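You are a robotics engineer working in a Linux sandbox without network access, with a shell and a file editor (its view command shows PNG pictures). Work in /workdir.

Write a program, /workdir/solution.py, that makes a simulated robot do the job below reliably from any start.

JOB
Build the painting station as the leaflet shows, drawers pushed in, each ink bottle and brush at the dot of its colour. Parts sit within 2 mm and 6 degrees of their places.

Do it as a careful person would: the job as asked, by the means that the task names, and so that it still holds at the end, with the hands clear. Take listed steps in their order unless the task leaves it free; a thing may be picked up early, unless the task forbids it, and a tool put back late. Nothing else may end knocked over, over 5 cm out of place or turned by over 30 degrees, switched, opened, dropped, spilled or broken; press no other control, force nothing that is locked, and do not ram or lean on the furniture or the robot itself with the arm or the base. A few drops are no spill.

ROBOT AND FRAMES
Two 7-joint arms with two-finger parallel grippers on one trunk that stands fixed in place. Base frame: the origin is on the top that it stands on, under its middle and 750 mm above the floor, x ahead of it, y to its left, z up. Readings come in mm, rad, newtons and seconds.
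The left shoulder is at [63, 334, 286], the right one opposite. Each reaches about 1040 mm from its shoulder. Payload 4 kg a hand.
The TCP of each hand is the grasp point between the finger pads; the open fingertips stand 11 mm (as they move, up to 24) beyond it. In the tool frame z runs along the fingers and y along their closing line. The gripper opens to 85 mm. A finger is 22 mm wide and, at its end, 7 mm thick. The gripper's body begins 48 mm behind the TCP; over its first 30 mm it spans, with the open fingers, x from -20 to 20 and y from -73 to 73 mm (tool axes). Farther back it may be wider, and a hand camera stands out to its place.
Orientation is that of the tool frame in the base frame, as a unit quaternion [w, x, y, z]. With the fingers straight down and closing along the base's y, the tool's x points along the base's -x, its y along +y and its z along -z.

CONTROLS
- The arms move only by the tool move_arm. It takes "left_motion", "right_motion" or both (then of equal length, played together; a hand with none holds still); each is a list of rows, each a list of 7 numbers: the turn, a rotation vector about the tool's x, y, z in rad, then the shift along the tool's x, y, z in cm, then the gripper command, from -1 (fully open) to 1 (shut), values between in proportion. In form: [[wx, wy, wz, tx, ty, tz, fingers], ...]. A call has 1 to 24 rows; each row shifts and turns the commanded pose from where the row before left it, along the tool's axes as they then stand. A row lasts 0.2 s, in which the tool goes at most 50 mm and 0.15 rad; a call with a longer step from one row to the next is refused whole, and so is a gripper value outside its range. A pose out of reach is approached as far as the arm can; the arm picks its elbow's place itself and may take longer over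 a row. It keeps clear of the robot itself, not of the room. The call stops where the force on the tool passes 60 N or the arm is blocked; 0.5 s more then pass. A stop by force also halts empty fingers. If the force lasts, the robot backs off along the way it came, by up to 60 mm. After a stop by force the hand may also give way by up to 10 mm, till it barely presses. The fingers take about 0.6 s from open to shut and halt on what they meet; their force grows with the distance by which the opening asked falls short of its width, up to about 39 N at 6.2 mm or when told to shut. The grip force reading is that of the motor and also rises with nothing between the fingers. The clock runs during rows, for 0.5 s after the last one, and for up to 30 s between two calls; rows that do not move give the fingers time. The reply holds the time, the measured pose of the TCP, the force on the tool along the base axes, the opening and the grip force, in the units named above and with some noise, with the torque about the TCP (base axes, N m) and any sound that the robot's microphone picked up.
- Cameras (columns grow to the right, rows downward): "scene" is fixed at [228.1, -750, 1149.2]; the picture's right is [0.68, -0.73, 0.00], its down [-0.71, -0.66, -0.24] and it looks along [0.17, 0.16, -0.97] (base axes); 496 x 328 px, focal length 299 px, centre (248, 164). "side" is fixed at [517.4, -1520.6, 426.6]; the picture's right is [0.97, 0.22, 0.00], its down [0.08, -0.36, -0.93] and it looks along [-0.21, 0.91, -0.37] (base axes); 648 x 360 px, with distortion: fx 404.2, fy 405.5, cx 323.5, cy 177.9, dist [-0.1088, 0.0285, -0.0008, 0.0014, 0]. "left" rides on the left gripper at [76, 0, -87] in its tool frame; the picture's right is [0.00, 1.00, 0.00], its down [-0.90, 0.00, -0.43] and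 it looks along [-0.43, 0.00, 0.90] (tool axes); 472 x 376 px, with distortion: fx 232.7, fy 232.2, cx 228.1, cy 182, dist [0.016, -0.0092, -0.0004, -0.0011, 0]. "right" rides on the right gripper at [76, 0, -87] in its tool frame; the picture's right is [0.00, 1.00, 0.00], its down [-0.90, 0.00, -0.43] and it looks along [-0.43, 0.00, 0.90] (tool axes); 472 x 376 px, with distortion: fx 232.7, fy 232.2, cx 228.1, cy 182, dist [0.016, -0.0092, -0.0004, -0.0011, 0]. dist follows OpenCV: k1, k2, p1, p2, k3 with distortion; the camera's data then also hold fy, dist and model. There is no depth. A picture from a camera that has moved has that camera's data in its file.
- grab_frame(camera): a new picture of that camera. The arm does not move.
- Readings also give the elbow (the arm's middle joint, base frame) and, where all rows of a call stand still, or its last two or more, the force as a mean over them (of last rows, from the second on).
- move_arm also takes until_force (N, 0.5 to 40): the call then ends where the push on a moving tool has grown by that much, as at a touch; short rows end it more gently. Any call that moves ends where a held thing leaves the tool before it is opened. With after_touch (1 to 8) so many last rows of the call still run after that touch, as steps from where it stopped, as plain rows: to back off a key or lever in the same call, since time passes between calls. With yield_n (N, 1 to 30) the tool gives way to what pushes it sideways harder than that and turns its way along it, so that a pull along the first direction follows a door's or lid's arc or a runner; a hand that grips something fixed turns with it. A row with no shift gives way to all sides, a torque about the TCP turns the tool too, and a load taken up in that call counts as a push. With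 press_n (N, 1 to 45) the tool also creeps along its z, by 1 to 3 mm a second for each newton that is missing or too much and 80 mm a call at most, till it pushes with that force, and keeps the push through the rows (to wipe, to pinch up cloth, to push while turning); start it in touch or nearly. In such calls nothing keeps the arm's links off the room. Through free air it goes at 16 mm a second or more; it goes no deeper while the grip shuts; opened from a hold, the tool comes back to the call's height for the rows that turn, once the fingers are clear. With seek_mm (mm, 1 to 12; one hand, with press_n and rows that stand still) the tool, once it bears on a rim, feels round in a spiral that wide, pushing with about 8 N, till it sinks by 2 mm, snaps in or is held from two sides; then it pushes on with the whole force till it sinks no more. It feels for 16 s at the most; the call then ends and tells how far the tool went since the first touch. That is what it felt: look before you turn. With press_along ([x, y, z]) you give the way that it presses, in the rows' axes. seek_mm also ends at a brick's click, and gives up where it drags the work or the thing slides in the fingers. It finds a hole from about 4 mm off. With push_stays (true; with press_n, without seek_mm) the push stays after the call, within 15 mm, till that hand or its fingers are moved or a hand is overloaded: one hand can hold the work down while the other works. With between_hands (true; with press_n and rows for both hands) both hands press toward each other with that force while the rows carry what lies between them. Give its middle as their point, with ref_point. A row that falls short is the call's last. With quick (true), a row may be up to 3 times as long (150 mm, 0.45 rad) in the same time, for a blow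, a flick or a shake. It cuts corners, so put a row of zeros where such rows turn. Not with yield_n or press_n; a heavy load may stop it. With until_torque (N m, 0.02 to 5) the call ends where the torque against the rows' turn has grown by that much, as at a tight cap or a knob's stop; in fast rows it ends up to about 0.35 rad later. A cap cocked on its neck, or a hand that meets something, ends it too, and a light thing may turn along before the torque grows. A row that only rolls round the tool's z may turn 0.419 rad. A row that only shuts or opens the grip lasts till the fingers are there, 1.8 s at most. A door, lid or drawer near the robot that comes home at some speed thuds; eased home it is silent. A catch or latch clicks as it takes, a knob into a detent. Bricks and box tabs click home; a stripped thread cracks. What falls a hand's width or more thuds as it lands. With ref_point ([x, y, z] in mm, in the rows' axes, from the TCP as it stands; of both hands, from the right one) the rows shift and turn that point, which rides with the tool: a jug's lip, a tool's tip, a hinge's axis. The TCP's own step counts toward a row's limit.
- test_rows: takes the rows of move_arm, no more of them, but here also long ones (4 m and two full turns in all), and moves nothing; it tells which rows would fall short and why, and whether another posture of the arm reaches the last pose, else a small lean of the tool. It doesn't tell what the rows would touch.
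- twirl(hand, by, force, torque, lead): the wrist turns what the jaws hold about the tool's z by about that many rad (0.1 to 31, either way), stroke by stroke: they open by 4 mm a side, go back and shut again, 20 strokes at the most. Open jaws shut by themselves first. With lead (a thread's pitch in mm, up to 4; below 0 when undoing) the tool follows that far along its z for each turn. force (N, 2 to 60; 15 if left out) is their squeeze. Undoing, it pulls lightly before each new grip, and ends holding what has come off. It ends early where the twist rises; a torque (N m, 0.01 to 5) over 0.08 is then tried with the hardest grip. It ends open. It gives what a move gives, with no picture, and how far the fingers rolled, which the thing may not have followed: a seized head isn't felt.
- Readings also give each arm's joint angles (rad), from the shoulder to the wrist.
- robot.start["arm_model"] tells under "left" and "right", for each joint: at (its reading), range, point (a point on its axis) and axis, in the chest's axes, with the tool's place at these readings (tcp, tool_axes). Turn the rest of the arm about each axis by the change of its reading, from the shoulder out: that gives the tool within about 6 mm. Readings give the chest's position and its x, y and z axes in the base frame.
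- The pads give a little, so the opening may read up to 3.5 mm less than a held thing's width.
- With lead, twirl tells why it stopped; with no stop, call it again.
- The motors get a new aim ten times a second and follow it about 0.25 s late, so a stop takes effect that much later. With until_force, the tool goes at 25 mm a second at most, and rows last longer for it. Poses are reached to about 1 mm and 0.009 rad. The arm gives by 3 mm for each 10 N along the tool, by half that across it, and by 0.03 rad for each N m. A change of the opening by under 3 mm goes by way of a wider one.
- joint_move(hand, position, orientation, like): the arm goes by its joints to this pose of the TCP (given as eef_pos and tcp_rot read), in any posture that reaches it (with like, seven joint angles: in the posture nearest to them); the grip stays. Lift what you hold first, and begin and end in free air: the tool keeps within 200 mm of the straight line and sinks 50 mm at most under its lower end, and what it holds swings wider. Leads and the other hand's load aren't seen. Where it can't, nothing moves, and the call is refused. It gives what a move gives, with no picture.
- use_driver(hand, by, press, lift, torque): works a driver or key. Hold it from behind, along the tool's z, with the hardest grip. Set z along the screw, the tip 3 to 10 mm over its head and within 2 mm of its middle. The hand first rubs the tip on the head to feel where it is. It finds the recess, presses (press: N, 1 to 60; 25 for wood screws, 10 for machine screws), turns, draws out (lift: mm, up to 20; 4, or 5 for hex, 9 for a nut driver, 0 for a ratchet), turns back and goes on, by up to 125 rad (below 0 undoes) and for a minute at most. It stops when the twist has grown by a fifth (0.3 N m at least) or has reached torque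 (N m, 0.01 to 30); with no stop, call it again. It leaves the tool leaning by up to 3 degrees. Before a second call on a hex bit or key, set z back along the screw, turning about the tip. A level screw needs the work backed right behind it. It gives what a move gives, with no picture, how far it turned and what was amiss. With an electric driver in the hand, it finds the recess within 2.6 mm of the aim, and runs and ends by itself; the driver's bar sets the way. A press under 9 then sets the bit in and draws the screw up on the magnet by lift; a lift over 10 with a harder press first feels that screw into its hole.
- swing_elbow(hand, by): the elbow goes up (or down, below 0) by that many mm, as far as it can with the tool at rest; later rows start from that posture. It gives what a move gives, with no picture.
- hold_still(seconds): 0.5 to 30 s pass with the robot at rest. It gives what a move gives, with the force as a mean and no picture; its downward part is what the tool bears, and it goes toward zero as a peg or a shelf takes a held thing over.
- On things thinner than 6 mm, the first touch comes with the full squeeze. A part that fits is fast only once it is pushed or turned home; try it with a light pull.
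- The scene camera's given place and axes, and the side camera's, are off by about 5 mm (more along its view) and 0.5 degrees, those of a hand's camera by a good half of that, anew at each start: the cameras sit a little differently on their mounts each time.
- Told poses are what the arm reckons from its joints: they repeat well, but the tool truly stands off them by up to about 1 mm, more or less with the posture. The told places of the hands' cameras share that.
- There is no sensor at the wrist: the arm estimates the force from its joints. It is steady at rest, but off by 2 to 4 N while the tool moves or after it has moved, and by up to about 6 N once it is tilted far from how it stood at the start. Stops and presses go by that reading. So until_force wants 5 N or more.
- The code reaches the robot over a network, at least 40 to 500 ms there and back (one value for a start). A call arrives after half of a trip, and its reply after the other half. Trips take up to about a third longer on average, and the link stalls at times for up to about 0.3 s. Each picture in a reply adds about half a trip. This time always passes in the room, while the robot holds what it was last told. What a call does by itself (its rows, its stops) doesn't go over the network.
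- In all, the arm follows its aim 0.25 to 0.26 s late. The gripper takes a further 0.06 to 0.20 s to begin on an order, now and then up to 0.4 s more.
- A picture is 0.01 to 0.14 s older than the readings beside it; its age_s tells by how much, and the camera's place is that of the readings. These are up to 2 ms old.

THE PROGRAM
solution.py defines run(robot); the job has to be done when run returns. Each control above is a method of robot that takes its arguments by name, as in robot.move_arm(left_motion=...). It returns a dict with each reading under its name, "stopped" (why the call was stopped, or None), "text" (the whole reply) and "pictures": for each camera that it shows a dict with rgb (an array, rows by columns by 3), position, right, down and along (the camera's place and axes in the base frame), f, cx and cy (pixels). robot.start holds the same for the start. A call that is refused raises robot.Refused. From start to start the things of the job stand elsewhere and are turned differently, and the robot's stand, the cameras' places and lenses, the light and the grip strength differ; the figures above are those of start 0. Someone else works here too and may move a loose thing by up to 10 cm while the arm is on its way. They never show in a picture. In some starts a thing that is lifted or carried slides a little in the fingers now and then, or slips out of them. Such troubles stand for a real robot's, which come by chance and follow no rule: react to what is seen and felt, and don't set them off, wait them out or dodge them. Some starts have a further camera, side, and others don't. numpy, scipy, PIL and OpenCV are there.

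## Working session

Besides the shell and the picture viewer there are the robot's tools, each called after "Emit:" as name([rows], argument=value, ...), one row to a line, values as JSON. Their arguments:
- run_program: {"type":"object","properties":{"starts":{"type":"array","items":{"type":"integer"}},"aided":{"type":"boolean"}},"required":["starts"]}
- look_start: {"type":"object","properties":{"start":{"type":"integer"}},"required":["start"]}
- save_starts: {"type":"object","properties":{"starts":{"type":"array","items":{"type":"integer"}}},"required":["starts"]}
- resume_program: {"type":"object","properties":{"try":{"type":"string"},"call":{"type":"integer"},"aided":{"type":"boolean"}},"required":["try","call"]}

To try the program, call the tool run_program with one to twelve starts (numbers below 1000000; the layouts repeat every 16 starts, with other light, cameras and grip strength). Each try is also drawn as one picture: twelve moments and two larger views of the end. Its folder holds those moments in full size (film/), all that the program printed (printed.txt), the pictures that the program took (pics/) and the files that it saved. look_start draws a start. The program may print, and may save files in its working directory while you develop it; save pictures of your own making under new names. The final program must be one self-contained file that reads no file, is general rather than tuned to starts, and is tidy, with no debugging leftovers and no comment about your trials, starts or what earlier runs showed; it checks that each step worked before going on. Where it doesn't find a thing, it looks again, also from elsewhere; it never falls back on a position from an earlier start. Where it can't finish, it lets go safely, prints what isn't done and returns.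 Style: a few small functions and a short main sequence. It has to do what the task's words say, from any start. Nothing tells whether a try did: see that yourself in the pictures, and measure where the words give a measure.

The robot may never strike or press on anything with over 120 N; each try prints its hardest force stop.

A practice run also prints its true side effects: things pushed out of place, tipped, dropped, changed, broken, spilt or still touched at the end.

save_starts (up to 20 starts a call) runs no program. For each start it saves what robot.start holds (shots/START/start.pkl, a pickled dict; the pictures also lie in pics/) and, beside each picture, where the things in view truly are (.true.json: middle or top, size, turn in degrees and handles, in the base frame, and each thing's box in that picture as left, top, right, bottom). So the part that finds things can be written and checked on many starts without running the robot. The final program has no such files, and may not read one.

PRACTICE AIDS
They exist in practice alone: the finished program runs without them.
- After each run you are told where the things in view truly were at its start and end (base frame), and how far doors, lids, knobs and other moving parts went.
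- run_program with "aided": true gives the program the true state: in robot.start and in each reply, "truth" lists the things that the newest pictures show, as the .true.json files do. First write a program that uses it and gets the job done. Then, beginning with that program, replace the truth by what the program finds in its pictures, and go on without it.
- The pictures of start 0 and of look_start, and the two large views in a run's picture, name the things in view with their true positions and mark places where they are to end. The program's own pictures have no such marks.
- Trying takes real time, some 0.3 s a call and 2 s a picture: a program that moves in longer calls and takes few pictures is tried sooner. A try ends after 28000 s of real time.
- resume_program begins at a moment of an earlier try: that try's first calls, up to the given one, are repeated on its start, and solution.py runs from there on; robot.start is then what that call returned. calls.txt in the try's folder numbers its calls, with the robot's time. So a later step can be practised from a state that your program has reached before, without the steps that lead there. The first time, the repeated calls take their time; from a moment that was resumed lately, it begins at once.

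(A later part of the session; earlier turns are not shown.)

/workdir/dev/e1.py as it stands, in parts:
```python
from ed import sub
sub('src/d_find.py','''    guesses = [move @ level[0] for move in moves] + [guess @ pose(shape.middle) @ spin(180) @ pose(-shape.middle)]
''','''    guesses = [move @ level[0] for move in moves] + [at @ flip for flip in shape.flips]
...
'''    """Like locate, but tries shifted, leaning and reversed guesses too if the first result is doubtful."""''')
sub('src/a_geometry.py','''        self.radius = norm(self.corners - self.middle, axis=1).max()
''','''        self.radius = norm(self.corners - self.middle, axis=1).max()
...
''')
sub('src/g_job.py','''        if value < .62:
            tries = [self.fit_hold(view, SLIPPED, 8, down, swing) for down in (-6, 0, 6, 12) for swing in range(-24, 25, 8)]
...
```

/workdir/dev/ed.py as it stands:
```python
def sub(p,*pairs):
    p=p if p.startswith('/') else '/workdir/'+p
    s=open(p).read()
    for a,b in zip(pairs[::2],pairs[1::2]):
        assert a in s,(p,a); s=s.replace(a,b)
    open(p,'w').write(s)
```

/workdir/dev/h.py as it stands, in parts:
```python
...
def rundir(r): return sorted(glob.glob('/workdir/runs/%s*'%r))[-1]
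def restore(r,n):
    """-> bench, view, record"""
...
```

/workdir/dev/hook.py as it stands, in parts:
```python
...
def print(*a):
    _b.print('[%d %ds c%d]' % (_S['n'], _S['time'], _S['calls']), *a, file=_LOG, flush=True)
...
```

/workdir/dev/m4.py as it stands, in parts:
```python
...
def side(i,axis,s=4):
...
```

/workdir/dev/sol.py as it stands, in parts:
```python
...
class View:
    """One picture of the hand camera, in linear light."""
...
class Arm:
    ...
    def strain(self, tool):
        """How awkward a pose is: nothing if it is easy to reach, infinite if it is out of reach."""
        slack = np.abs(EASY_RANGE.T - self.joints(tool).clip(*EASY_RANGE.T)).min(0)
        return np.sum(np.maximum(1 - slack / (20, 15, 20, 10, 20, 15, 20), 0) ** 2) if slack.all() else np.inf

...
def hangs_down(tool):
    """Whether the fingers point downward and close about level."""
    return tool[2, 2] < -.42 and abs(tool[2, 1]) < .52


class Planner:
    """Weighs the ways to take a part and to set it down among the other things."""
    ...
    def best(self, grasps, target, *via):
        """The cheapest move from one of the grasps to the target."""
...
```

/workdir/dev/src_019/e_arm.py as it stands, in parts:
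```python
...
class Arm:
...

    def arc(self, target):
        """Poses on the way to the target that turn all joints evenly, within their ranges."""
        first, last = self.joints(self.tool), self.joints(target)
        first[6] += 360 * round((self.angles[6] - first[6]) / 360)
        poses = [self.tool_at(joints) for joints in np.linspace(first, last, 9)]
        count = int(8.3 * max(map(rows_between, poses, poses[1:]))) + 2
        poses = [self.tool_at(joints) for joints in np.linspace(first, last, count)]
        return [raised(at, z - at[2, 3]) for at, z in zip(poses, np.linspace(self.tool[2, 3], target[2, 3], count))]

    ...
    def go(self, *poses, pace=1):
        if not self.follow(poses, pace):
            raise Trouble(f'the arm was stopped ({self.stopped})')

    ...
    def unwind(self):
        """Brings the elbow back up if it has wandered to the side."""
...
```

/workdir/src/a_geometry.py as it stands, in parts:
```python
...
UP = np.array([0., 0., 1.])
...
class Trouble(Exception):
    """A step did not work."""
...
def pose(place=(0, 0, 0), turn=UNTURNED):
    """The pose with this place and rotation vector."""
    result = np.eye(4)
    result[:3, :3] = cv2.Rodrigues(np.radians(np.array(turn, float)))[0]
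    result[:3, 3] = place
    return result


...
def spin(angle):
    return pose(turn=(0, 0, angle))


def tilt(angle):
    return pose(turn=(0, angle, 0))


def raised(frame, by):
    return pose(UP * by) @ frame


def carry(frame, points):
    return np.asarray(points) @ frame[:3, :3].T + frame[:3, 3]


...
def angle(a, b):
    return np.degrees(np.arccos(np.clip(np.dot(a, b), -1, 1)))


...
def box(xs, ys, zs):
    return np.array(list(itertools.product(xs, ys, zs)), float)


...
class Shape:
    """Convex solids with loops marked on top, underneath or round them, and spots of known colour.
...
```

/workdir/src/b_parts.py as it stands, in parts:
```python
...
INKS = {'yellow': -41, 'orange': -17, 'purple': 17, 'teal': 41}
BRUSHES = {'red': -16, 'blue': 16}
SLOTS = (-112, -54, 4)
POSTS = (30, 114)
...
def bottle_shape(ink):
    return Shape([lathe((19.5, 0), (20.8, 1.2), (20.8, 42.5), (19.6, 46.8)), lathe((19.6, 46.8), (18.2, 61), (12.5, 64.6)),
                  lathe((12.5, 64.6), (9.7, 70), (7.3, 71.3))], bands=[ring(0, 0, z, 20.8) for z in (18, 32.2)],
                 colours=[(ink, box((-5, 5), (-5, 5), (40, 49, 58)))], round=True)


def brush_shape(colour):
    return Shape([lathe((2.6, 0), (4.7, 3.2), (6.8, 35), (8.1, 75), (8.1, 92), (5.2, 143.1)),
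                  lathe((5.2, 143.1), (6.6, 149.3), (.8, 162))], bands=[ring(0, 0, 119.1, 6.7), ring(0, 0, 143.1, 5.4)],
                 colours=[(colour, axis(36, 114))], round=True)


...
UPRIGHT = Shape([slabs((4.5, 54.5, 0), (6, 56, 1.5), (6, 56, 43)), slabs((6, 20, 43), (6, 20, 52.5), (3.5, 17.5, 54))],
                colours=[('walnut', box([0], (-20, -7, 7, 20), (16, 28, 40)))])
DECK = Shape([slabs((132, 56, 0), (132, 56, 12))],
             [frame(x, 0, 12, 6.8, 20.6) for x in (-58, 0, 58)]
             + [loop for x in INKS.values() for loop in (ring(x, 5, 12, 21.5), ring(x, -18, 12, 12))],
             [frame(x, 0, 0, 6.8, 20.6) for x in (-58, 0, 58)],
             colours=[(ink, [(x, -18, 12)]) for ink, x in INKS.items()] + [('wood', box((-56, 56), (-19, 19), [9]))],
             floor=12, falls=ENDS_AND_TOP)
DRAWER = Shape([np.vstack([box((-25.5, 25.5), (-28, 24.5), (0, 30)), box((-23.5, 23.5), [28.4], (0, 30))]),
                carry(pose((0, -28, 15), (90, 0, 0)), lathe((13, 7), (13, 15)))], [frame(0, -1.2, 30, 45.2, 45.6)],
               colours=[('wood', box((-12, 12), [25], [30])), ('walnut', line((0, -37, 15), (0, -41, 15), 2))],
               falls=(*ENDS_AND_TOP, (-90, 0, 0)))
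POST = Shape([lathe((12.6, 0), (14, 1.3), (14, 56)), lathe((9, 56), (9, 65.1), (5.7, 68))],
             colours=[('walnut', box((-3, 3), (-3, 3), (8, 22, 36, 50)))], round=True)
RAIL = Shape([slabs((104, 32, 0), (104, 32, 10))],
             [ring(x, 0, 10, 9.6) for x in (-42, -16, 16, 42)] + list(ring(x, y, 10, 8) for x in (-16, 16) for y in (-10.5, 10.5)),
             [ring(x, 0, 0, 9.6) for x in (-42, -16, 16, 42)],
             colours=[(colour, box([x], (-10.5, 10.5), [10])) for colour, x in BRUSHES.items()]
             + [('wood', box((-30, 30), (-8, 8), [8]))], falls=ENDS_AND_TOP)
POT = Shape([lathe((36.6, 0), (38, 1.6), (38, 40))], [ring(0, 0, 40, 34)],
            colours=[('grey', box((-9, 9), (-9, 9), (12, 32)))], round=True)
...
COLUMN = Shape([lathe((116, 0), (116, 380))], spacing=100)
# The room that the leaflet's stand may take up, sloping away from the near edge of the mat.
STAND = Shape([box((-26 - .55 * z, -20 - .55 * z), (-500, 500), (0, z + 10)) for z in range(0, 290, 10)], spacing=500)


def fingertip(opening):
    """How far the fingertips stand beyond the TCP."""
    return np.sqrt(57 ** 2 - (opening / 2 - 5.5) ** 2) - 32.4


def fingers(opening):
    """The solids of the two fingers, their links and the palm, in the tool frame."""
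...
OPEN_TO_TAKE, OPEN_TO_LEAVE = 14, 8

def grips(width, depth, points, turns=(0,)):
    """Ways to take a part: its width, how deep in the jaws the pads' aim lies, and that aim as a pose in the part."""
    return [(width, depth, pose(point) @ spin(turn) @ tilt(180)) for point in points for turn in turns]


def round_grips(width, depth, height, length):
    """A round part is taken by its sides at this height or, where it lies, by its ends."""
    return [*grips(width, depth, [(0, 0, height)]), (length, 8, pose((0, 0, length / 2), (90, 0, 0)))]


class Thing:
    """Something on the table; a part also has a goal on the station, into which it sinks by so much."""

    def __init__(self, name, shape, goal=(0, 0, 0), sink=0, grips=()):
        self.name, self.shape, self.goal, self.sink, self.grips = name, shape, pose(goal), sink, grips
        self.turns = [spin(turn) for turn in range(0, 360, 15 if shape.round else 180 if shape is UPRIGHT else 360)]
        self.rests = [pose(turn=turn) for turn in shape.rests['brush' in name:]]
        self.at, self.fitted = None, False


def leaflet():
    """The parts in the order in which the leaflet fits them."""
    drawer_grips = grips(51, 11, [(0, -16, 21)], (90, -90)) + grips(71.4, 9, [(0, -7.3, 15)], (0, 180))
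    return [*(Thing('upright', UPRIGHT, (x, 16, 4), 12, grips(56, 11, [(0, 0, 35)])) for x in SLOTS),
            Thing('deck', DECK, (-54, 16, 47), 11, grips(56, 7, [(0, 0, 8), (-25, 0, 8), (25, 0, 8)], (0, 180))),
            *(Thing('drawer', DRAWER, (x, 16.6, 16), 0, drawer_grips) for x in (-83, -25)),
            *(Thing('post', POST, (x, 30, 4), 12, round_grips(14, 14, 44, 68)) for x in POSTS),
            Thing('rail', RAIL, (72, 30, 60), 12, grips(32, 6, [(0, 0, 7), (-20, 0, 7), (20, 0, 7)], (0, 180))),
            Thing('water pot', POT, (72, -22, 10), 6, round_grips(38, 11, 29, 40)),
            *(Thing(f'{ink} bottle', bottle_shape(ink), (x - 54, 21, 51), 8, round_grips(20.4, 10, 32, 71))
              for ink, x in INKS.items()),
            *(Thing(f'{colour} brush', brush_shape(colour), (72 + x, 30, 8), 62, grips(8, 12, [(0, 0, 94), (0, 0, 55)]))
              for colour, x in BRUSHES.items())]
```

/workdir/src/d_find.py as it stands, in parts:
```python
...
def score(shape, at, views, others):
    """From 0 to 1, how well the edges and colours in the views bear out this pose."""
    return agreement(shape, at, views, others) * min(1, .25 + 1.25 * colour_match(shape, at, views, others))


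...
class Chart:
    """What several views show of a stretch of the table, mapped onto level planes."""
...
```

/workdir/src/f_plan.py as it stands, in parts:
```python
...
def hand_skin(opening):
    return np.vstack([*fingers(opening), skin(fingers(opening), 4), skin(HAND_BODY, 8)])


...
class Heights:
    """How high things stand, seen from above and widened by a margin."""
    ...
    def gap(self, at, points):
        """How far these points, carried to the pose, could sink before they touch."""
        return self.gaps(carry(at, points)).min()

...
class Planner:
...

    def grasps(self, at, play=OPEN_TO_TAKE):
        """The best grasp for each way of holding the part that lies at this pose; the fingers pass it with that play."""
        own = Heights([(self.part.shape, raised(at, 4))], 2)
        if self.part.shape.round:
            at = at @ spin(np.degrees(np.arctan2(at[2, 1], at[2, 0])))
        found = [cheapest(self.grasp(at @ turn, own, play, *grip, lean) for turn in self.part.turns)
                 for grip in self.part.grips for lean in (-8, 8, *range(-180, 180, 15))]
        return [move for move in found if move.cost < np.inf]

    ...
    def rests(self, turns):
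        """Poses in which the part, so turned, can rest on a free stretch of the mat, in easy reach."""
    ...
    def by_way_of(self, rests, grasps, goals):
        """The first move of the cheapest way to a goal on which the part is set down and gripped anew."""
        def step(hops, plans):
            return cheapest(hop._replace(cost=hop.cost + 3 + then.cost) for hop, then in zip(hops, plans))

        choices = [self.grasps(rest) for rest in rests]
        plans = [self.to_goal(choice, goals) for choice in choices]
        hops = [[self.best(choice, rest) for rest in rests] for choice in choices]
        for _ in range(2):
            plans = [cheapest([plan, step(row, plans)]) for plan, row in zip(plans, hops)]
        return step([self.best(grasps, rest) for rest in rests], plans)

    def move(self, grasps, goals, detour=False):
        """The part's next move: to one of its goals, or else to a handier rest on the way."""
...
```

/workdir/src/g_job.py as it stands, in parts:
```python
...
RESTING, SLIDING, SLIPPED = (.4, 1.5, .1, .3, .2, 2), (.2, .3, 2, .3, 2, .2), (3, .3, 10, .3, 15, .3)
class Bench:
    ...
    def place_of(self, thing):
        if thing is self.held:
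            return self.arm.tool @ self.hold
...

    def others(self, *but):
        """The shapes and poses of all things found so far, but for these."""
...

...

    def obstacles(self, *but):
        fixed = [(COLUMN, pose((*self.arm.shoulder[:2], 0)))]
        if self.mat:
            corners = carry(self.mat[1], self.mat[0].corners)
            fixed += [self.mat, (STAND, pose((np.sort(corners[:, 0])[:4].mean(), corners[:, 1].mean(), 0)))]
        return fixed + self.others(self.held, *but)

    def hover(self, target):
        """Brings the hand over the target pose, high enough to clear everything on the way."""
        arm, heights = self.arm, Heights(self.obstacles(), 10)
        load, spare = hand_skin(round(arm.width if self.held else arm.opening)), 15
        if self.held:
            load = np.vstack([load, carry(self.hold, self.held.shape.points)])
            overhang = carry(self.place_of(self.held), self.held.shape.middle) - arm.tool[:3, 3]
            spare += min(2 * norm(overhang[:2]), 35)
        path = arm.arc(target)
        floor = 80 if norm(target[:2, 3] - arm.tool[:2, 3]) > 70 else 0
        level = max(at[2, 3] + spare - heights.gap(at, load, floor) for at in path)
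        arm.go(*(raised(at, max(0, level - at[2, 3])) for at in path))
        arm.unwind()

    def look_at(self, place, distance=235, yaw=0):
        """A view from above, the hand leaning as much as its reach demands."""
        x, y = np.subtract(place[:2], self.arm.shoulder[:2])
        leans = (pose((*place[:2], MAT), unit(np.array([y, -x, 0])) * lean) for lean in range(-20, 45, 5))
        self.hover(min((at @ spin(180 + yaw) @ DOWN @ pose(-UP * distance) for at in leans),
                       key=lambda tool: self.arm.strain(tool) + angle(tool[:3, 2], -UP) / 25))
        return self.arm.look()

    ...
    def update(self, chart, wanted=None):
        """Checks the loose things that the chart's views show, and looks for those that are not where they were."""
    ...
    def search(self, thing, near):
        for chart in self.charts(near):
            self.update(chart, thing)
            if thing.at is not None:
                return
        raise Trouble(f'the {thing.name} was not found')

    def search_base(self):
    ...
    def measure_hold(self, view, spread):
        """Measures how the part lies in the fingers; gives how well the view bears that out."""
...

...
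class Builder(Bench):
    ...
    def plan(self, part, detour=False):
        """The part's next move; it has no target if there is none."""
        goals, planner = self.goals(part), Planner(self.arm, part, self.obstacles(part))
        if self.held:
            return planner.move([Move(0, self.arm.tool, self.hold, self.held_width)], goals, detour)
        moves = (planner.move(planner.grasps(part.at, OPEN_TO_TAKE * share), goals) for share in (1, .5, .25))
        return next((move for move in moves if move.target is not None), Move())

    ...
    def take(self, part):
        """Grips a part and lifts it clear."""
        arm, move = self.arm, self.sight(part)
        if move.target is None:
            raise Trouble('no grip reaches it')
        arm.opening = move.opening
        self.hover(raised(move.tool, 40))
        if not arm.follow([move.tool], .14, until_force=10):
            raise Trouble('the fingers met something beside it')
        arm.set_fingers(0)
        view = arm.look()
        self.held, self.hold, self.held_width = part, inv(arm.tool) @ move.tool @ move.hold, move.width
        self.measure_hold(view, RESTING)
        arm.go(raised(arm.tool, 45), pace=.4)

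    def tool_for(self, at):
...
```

View /workdir/v/a.png

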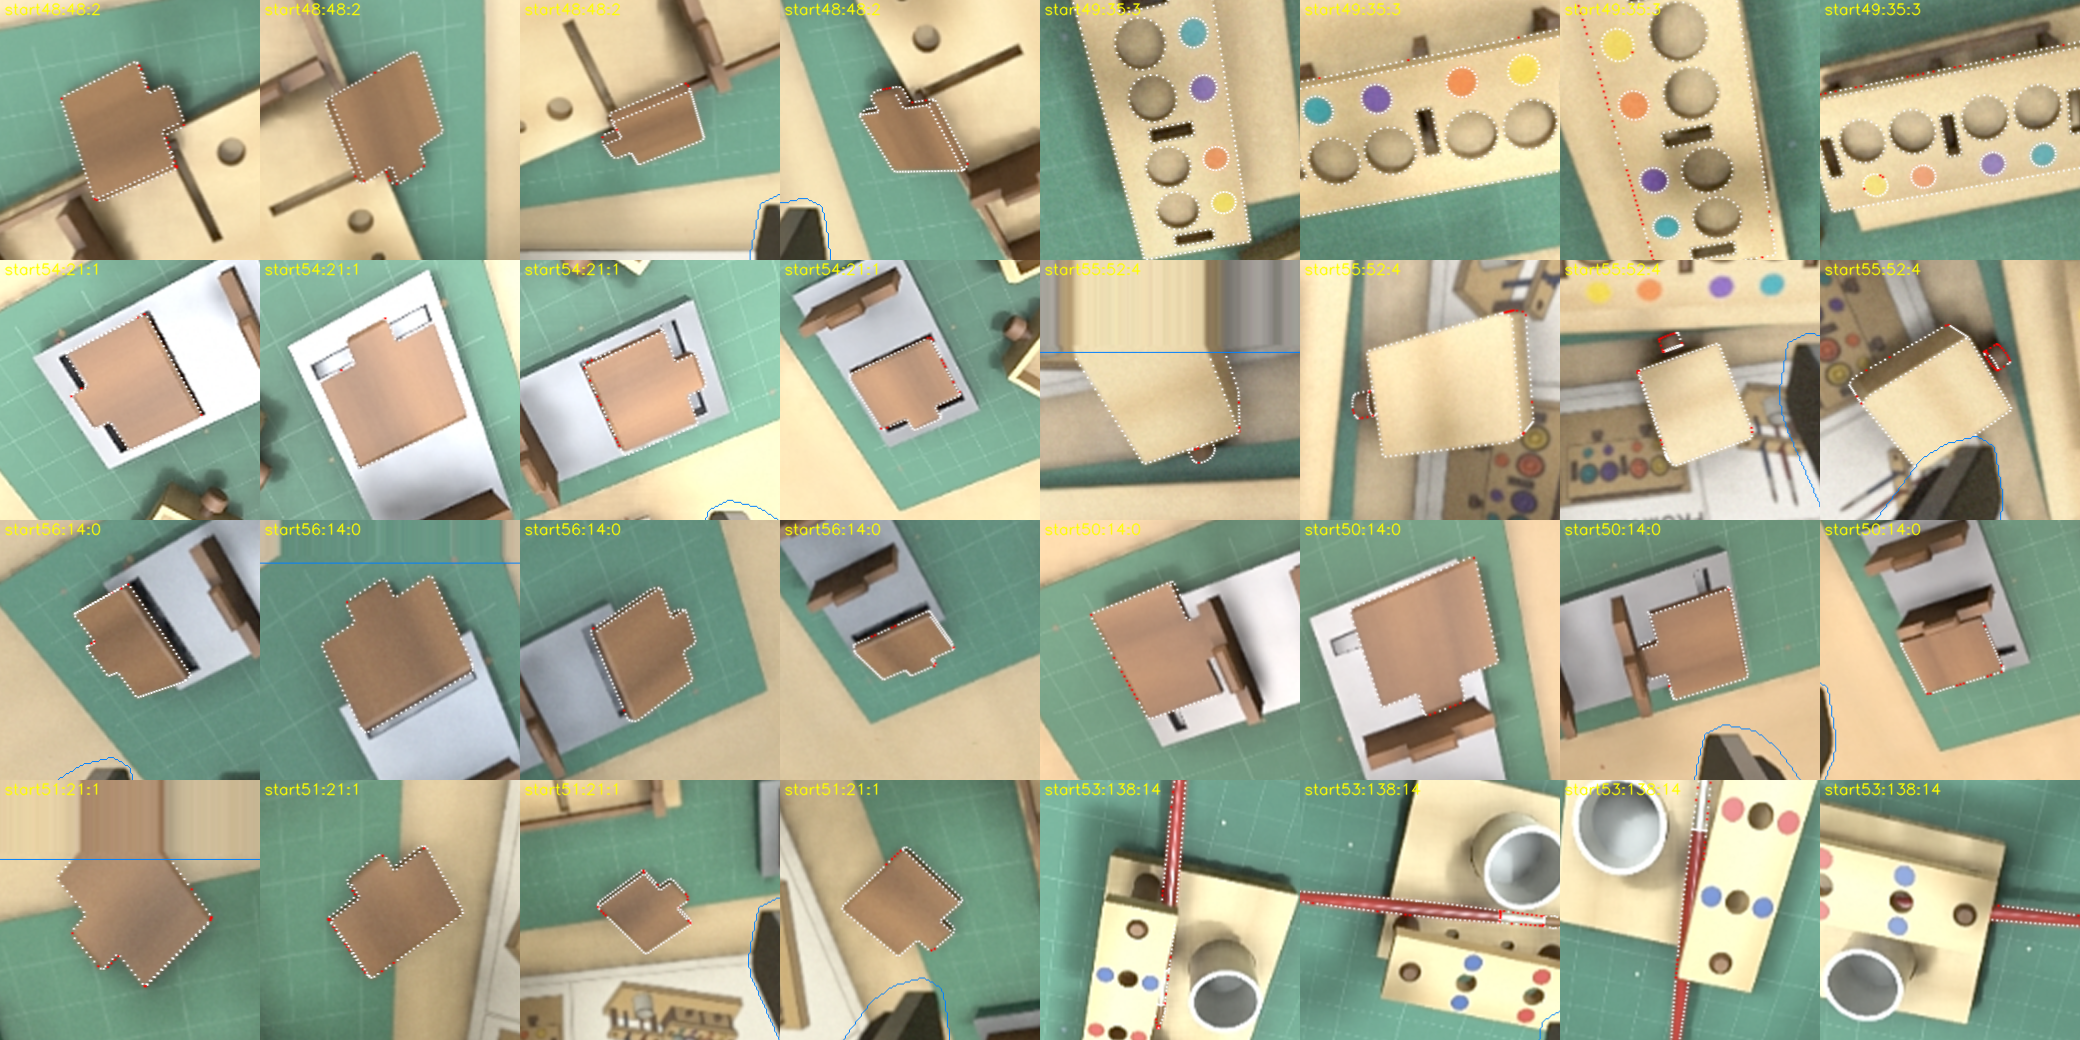

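```bash
cd /workdir && cat > /tmp/e7.py <<'EOF'
from ed import sub
A='src/a_geometry.py'; B='src/b_parts.py'; D='src/d_find.py'; F='src/f_plan.py'; G='src/g_job.py'
s=open(B).read(); s=s[:s.index('def grips(width')]+'''def grips(width, depth, points, turns=(0,)):
    """Ways to take a part: its width, how deep in the jaws the pads' aim lies, and that aim as a pose in the part."""
    return [(width, depth, pose(point) @ spin(turn) @ tilt(180)) for point in points for turn in turns]


def end_grips(length, xs=(0,), y=0):
    """Ways to take a part by its top and its underside, where it lies on its side."""
    return [(length, 8, pose((x, y, length / 2), (90, 0, 0))) for x in xs]


def along(*xs, z):
    return [(x, 0, z) for x in xs]


def up(*heights):
    return [(0, 0, z) for z in heights]


# For each kind of part the usual grips, and spare ones for when it has fallen awkwardly.
GRIPS = {'upright': (grips(56, 11, up(35)), grips(56, 8, up(10, 22)) + grips(6, 6, [(0, 12, 27)], [90]) + end_grips(54)),
         'deck': (grips(56, 7, along(0, -25, 25, z=8), (0, 180)), grips(56, 7, along(-50, 50, z=6)) + end_grips(12, (-29, 29))),
         'drawer': (grips(51, 11, [(0, -16, 21)], (90, -90)) + grips(71.4, 9, [(0, -7.3, 15)], (0, 180)),
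                    grips(51, 8, [(0, 12, 15)], [90]) + grips(13, 4, [(0, -39, 15)], [90]) + end_grips(30, (-20, 20))),
         'post': (grips(14, 14, up(44)) + end_grips(68), grips(14, 7, up(10, 27))),
         'rail': (grips(32, 6, along(0, -20, 20, z=7), (0, 180)), grips(32, 6, along(-40, 40, z=5)) + end_grips(10, (-29, 29))),
         'pot': (grips(38, 11, up(29)) + end_grips(40), grips(38, 11, up(11))),
         'bottle': (grips(20.4, 10, up(32)) + end_grips(71), grips(20.4, 7, up(10)) + grips(18.6, 7, up(54))),
         'brush': (grips(8, 12, up(94, 55)), grips(6.5, 4, up(25, 125)) + grips(8, 4, up(75)))}


class Thing:
    """Something on the table; a part also has a goal on the station, into which it sinks by so much."""

    def __init__(self, name, shape, goal=(0, 0, 0), sink=0):
        self.name, self.shape, self.goal, self.sink = name, shape, pose(goal), sink
        self.grips, self.spare_grips = GRIPS.get(name.split()[-1], ([], []))
        self.turns = [spin(turn) for turn in range(0, 360, 15 if shape.round else 180 if shape is UPRIGHT else 360)]
        self.rests = [pose(turn=turn) for turn in shape.rests['brush' in name:]]
        self.at, self.fitted = None, False


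def leaflet():
    """The parts in the order in which the leaflet fits them."""
    return [*(Thing('upright', UPRIGHT, (x, 16, 4), 12) for x in SLOTS),
            Thing('deck', DECK, (-54, 16, 47), 11),
            *(Thing('drawer', DRAWER, (x, 16.6, 16)) for x in (-83, -25)),
            *(Thing('post', POST, (x, 30, 4), 12) for x in POSTS),
            Thing('rail', RAIL, (72, 30, 60), 12),
            Thing('water pot', POT, (72, -22, 10), 6),
            *(Thing(f'{ink} bottle', bottle_shape(ink), (x - 54, 21, 51), 8) for ink, x in INKS.items()),
            *(Thing(f'{colour} brush', brush_shape(colour), (72 + x, 30, 8), 62) for colour, x in BRUSHES.items())]


'''; open(B,'w').write(s)
sub(F, '''    def grasps(self, at, play=OPEN_TO_TAKE):
''', '''    def grasps(self, at, grips, play=OPEN_TO_TAKE):
''')
sub(F, "for grip in self.part.grips for lean", "for grip in grips for lean")
sub(F, "choices = [self.grasps(rest) for rest in rests]", "choices = [self.grasps(rest, self.part.grips) for rest in rests]")
sub(G, '''        moves = (planner.move(planner.grasps(part.at, OPEN_TO_TAKE * share), goals) for share in (1, .5, .25))
''', '''        moves = (planner.move(planner.grasps(part.at, grips, OPEN_TO_TAKE * share), goals)
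                 for share in (1, .5, .25) for grips in (part.grips, part.spare_grips))
''')
sub(G, '''    def obstacles(self, *but):
        fixed = [(COLUMN, pose((*self.arm.shoulder[:2], 0)))]
        if self.mat:
            corners = carry(self.mat[1], self.mat[0].corners)
            fixed += [self.mat, (STAND, pose((np.sort(corners[:, 0])[:4].mean(), corners[:, 1].mean(), 0)))]
        return fixed + self.others(self.held, *but)
''', '''    def stand(self):
        """The pose of the leaflet's stand: behind the mat, and behind whatever has fallen there."""
        corners = carry(self.mat[1], self.mat[0].corners)
        edge, middle = np.sort(corners[:, 0])[:4].mean(), corners[:, 1].mean()
        x, y, z = np.vstack([corners, *(carry(at, shape.corners) for shape, at in self.others())]).T
        foot = (x + STAND_SLOPE * z)[np.abs(y - middle) < 330].min() - 3
        return pose((np.clip(foot, edge - 50, edge - 20), middle, 0))

    def obstacles(self, *but):
        fixed = [(COLUMN, pose((*self.arm.shoulder[:2], 0)))]
        return fixed + ([self.mat, (STAND, self.stand())] if self.mat else []) + self.others(self.held, *but)
''')
sub(B, '''# The room that the leaflet's stand may take up, sloping away from the near edge of the mat.
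STAND = Shape([box((-26 - .55 * z, -20 - .55 * z), (-500, 500), (0, z + 10)) for z in range(0, 290, 10)], spacing=500)
''', '''STAND_SLOPE = .55
STAND = Shape([box((-x - 4, -x), (-500, 500), (0, x / STAND_SLOPE + 4)) for x in range(0, 160, 2)], spacing=500)
''')
sub(G, '''            if thing.at is not None:
                return
        raise Trouble(f'the {thing.name} was not found')
''', '''            if thing.at is not None and score(thing.shape, thing.at, chart.views, self.others(thing)) > .62:
                break
        if thing.at is None:
            raise Trouble(f'the {thing.name} was not found')
''')
s=open(G).read(); a=s.index('    def hover(self'); b=s.index('    def look_at(')
s=s[:a]+'''    def hover(self, target):
        """Brings the hand over the target pose: empty, high above everything; with a part, low and slowly."""
        arm, pace = self.arm, .5 if self.held else 1
        path, load, spare = arm.arc(target, pace), hand_skin(round(arm.width if self.held else arm.opening)), 15
        floor = 80 if not self.held and norm(target[:2, 3] - arm.tool[:2, 3]) > 70 else 0
        if self.held:
            load = np.vstack([load, carry(self.hold, self.held.shape.skin)])
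            overhang = carry(self.place_of(self.held), self.held.shape.middle) - arm.tool[:3, 3]
            spare += min(norm(overhang[:2]), 20)
        heights, rows = Heights(self.obstacles(), 10, floor), np.arange(len(path))
        needs = np.array([at[2, 3] + spare - heights.gap(at, load) for at in path])
        levels = (needs - (10 if self.held else 0) * (np.abs(rows - rows[:, None]) - 2).clip(0)).max(1)
        path = [raised(at, max(0, level - at[2, 3])) for at, level in zip(path, levels)]
        arm.go(path[0], *path, pace=pace * 1.15)
        arm.unwind()

'''+s[b:]; open(G,'w').write(s)
sub('src/e_arm.py', "def arc(self, target):", "def arc(self, target, pace):")
sub('src/e_arm.py', "poses[1:]))) + 2", "poses[1:])) / pace) + 2")
sub(G, '''        self.measure_hold(view, RESTING)
        arm.go(raised(arm.tool, 45), pace=.4)
''', '''        self.measure_hold(view, RESTING)
''')
EOF
PYTHONPATH=dev python /tmp/e7.py; cd dev; cat > t36.py <<'EOF'
# t36.py run:n:part ... : orbit search then plan (cached pose)
from h import *
C='/workdir/dev/found.pkl'; cache=pickle.load(open(C,'rb')) if os.path.exists(C) else {}
for a in sys.argv[1:]:
    r,n,k=a.split(':'); n=int(n); b,_,d=restore(r,n); p=b.parts[int(k)]
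    if a not in cache:
        recs=[pickle.load(open(f'{rundir(r)}/v{i:03d}.pkl','rb')) for i in range(n,n+4)]
        views=[View(b.arm.camera,x['picture'],x['state']['width']) for x in recs]; p.at=None
        c=np.mean([carry(v.tool,[0,0,(v.tool[2,3]-9)/-v.tool[2,2]]) for v in views],0)
        b.update(Chart(views,(c[0]-170,c[0]+170),(c[1]-170,c[1]+170)),p); cache[a]=p.at; pickle.dump(cache,open(C,'wb'))
    p.at=cache[a]; t0=time.time(); m=b.plan(p)
    print(a,p.name,carry(p.at,p.shape.middle).round(),'stand',b.stand()[:2,3].round(),'%.0fs'%(time.time()-t0),'NONE' if m.target is None else ('cost %.1f'%m.cost,m.width,m.opening,'tilt %.0f'%angle(m.tool[:3,2],-UP),'to',carry(m.target,p.shape.middle).round(),m.target[2,:3].round(1)),flush=True)
EOF
python t36.py 020_start48:48:2 020_start49:35:3 020_start54:21:1 020_start55:52:4 020_start56:14:0 020_start50:14:0 020_start51:21:1 020_start53:138:14
```

```text
020_start48:48:2 upright [ 187. -601.   27.] stand [ 118. -602.] 4s NONE
020_start49:35:3 deck [ 259. -652.   73.] stand [ 118. -600.] 0s ('cost 0.9', 56, 70, 'tilt 0', 'to', array([ 260., -654.,   62.]), array([0., 0., 1.]))
020_start54:21:1 upright [ 191. -890.   27.] stand [ 116. -632.] 4s ('cost 17.7', 56, 70, 'tilt 4', 'to', array([ 410., -612.,   12.]), array([1., 0., 0.]))
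020_start55:52:4 drawer [ 110. -573.   35.] stand [  96. -597.] 1s NONE
020_start56:14:0 upright [ 194. -956.   22.] stand [ 114. -651.] 15s NONE
020_start50:14:0 upright [ 245. -833.   39.] stand [ 166. -600.] 0s ('cost 0.6', 56, 70, 'tilt 6', 'to', array([ 309., -712.,   40.]), array([0., 0., 1.]))
020_start51:21:1 upright [ 193. -687.   12.] stand [ 157. -587.] 0s NONE
020_start53:138:14 red brush [ 263. -485.   28.] stand [ 121. -588.] 14s NONE
```

```bash
cd /workdir/dev; cat > t37.py <<'EOF'
from h import *
import collections
cache=pickle.load(open('/workdir/dev/found.pkl','rb'))
for a in sys.argv[1:]:
    r,n,k=a.split(':'); b,_,d=restore(r,int(n)); p=b.parts[int(k)]; p.at=at=cache[a]
    O=b.obstacles(p); pl=Planner(b.arm,p,O); own=Heights([(p.shape,raised(at,4))],2); print(a,at[:3].round(2).tolist())
    singles=[(n,Heights([o],2)) for n,o in zip(['column','mat','stand']+[t.name for t in b.things if t.at is not None and t is not p],O)]
    if p.shape.round: at=at@spin(np.degrees(np.arctan2(at[2,1],at[2,0])))
    for width,depth,aim in p.grips+p.spare_grips:
        why=collections.Counter()
        for turn in p.turns:
          for lean in (-8,8,*range(-180,180,15)):
            tool=at@turn@aim@tilt(lean)@pose(UP*(depth-fingertip(width)))
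            if not hangs_down(tool): continue
            pads=np.vstack(fingers(width)[0:3:2]); tool=raised(tool,max(0,1.8-pl.tight.gap(tool,pads))); bite=(at@turn@aim)[2,3]-carry(tool,pads)[:,2].min()
            if bite<1: why['bite%.0f'%np.clip(bite,-3,1)]+=1
            elif own.gap(tool,hand_skin(width+7))<0: why['own']+=1
            elif b.arm.strain(tool)+b.arm.strain(raised(tool,100))==np.inf: why['reach']+=1
            else: why[' '.join(n for n,h in singles if min(h.gap(tool,hand_skin(w)) for w in (width,width+7))<.5) or 'OK']+=1
        print('   ',width,aim[:3,3],dict(why))
    G=pl.grasps(p.at,p.grips+p.spare_grips,7); print('   grasps',len(G),'rests ok',[sum(pl.best(G,x).cost<np.inf for x in pl.rests([t])) for t in p.rests],pl.rests(p.rests)[0][:3,3])
EOF
python t37.py 020_start48:48:2 020_start56:14:0 020_start51:21:1 020_start53:138:14 020_start55:52:4
```

```text
020_start48:48:2 [[0.52, -0.82, -0.24, 193.51], [0.14, -0.19, 0.97, -627.03], [-0.84, -0.54, 0.02, 26.82]]
    56 [ 0.  0. 35.] {}
    56 [ 0.  0. 10.] {}
    56 [ 0.  0. 22.] {}
    6 [ 0. 12. 27.] {}
    54 [ 0.  0. 27.] {'bite-3': 5, 'own': 14}
   grasps 0 rests ok [0, 0] [ 410. -684.    9.]
020_start56:14:0 [[-0.0, 1.0, 0.0, 193.58], [0.41, 0.0, -0.91, -931.81], [-0.91, -0.0, -0.41, 32.79]]
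    56 [ 0.  0. 35.] {'own': 3, 'reach': 9, 'OK': 4}
    56 [ 0.  0. 10.] {'reach': 12, 'OK': 3, 'rack': 1}
    56 [ 0.  0. 22.] {'reach': 8, 'bite-2': 6, 'own': 1, 'OK': 1}
    6 [ 0. 12. 27.] {}
    54 [ 0.  0. 27.] {'own': 18}
   grasps 8 rests ok [0, 0] [ 350. -532.    9.]
020_start51:21:1 [[0.0, 0.85, 0.53, 178.38], [0.0, 0.53, -0.85, -663.69], [-1.0, 0.0, -0.0, 11.52]]
    56 [ 0.  0. 35.] {'bite1': 18}
    56 [ 0.  0. 10.] {'bite-3': 18}
    56 [ 0.  0. 22.] {'bite-3': 10, 'bite-1': 2, 'bite1': 6}
    6 [ 0. 12. 27.] {}
    54 [ 0.  0. 27.] {'bite1': 16, 'bite-1': 2}
   grasps 0 rests ok [0, 0] [ 458. -326.    9.]
020_start53:138:14 [[0.06, 0.99, 0.12, 252.71], [0.01, 0.12, -0.99, -404.39], [-1.0, 0.06, -0.0, 28.2]]
    8 [ 0.  0. 94.] {'bite-3': 90}
    8 [ 0.  0. 55.] {'bite-3': 90}
    6.5 [ 0.  0. 25.] {'bite-3': 10, 'own': 80}
    6.5 [  0.   0. 125.] {'bite-3': 90}
    8 [ 0.  0. 75.] {'bite-3': 90}
   grasps 0 rests ok [0] [ 287.   -830.     13.07]
020_start55:52:4 [[0.14, -0.74, -0.66, 114.75], [-0.97, -0.23, 0.05, -575.52], [-0.19, 0.63, -0.75, 51.25]]
    51 [  0. -16.  21.] {'own': 8}
    51 [  0. -16.  21.] {'own': 8}
    71.4 [ 0.  -7.3 15. ] {}
    71.4 [ 0.  -7.3 15. ] {}
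    51 [ 0. 12. 15.] {'own': 8}
    13 [  0. -39.  15.] {'own': 5, 'bite-3': 3}
    30 [-20.   0.  15.] {}
    30 [20.  0. 15.] {}
   grasps 0 rests ok [0, 0, 0, 0, 0] [ 370.  -648.7    9. ]
```

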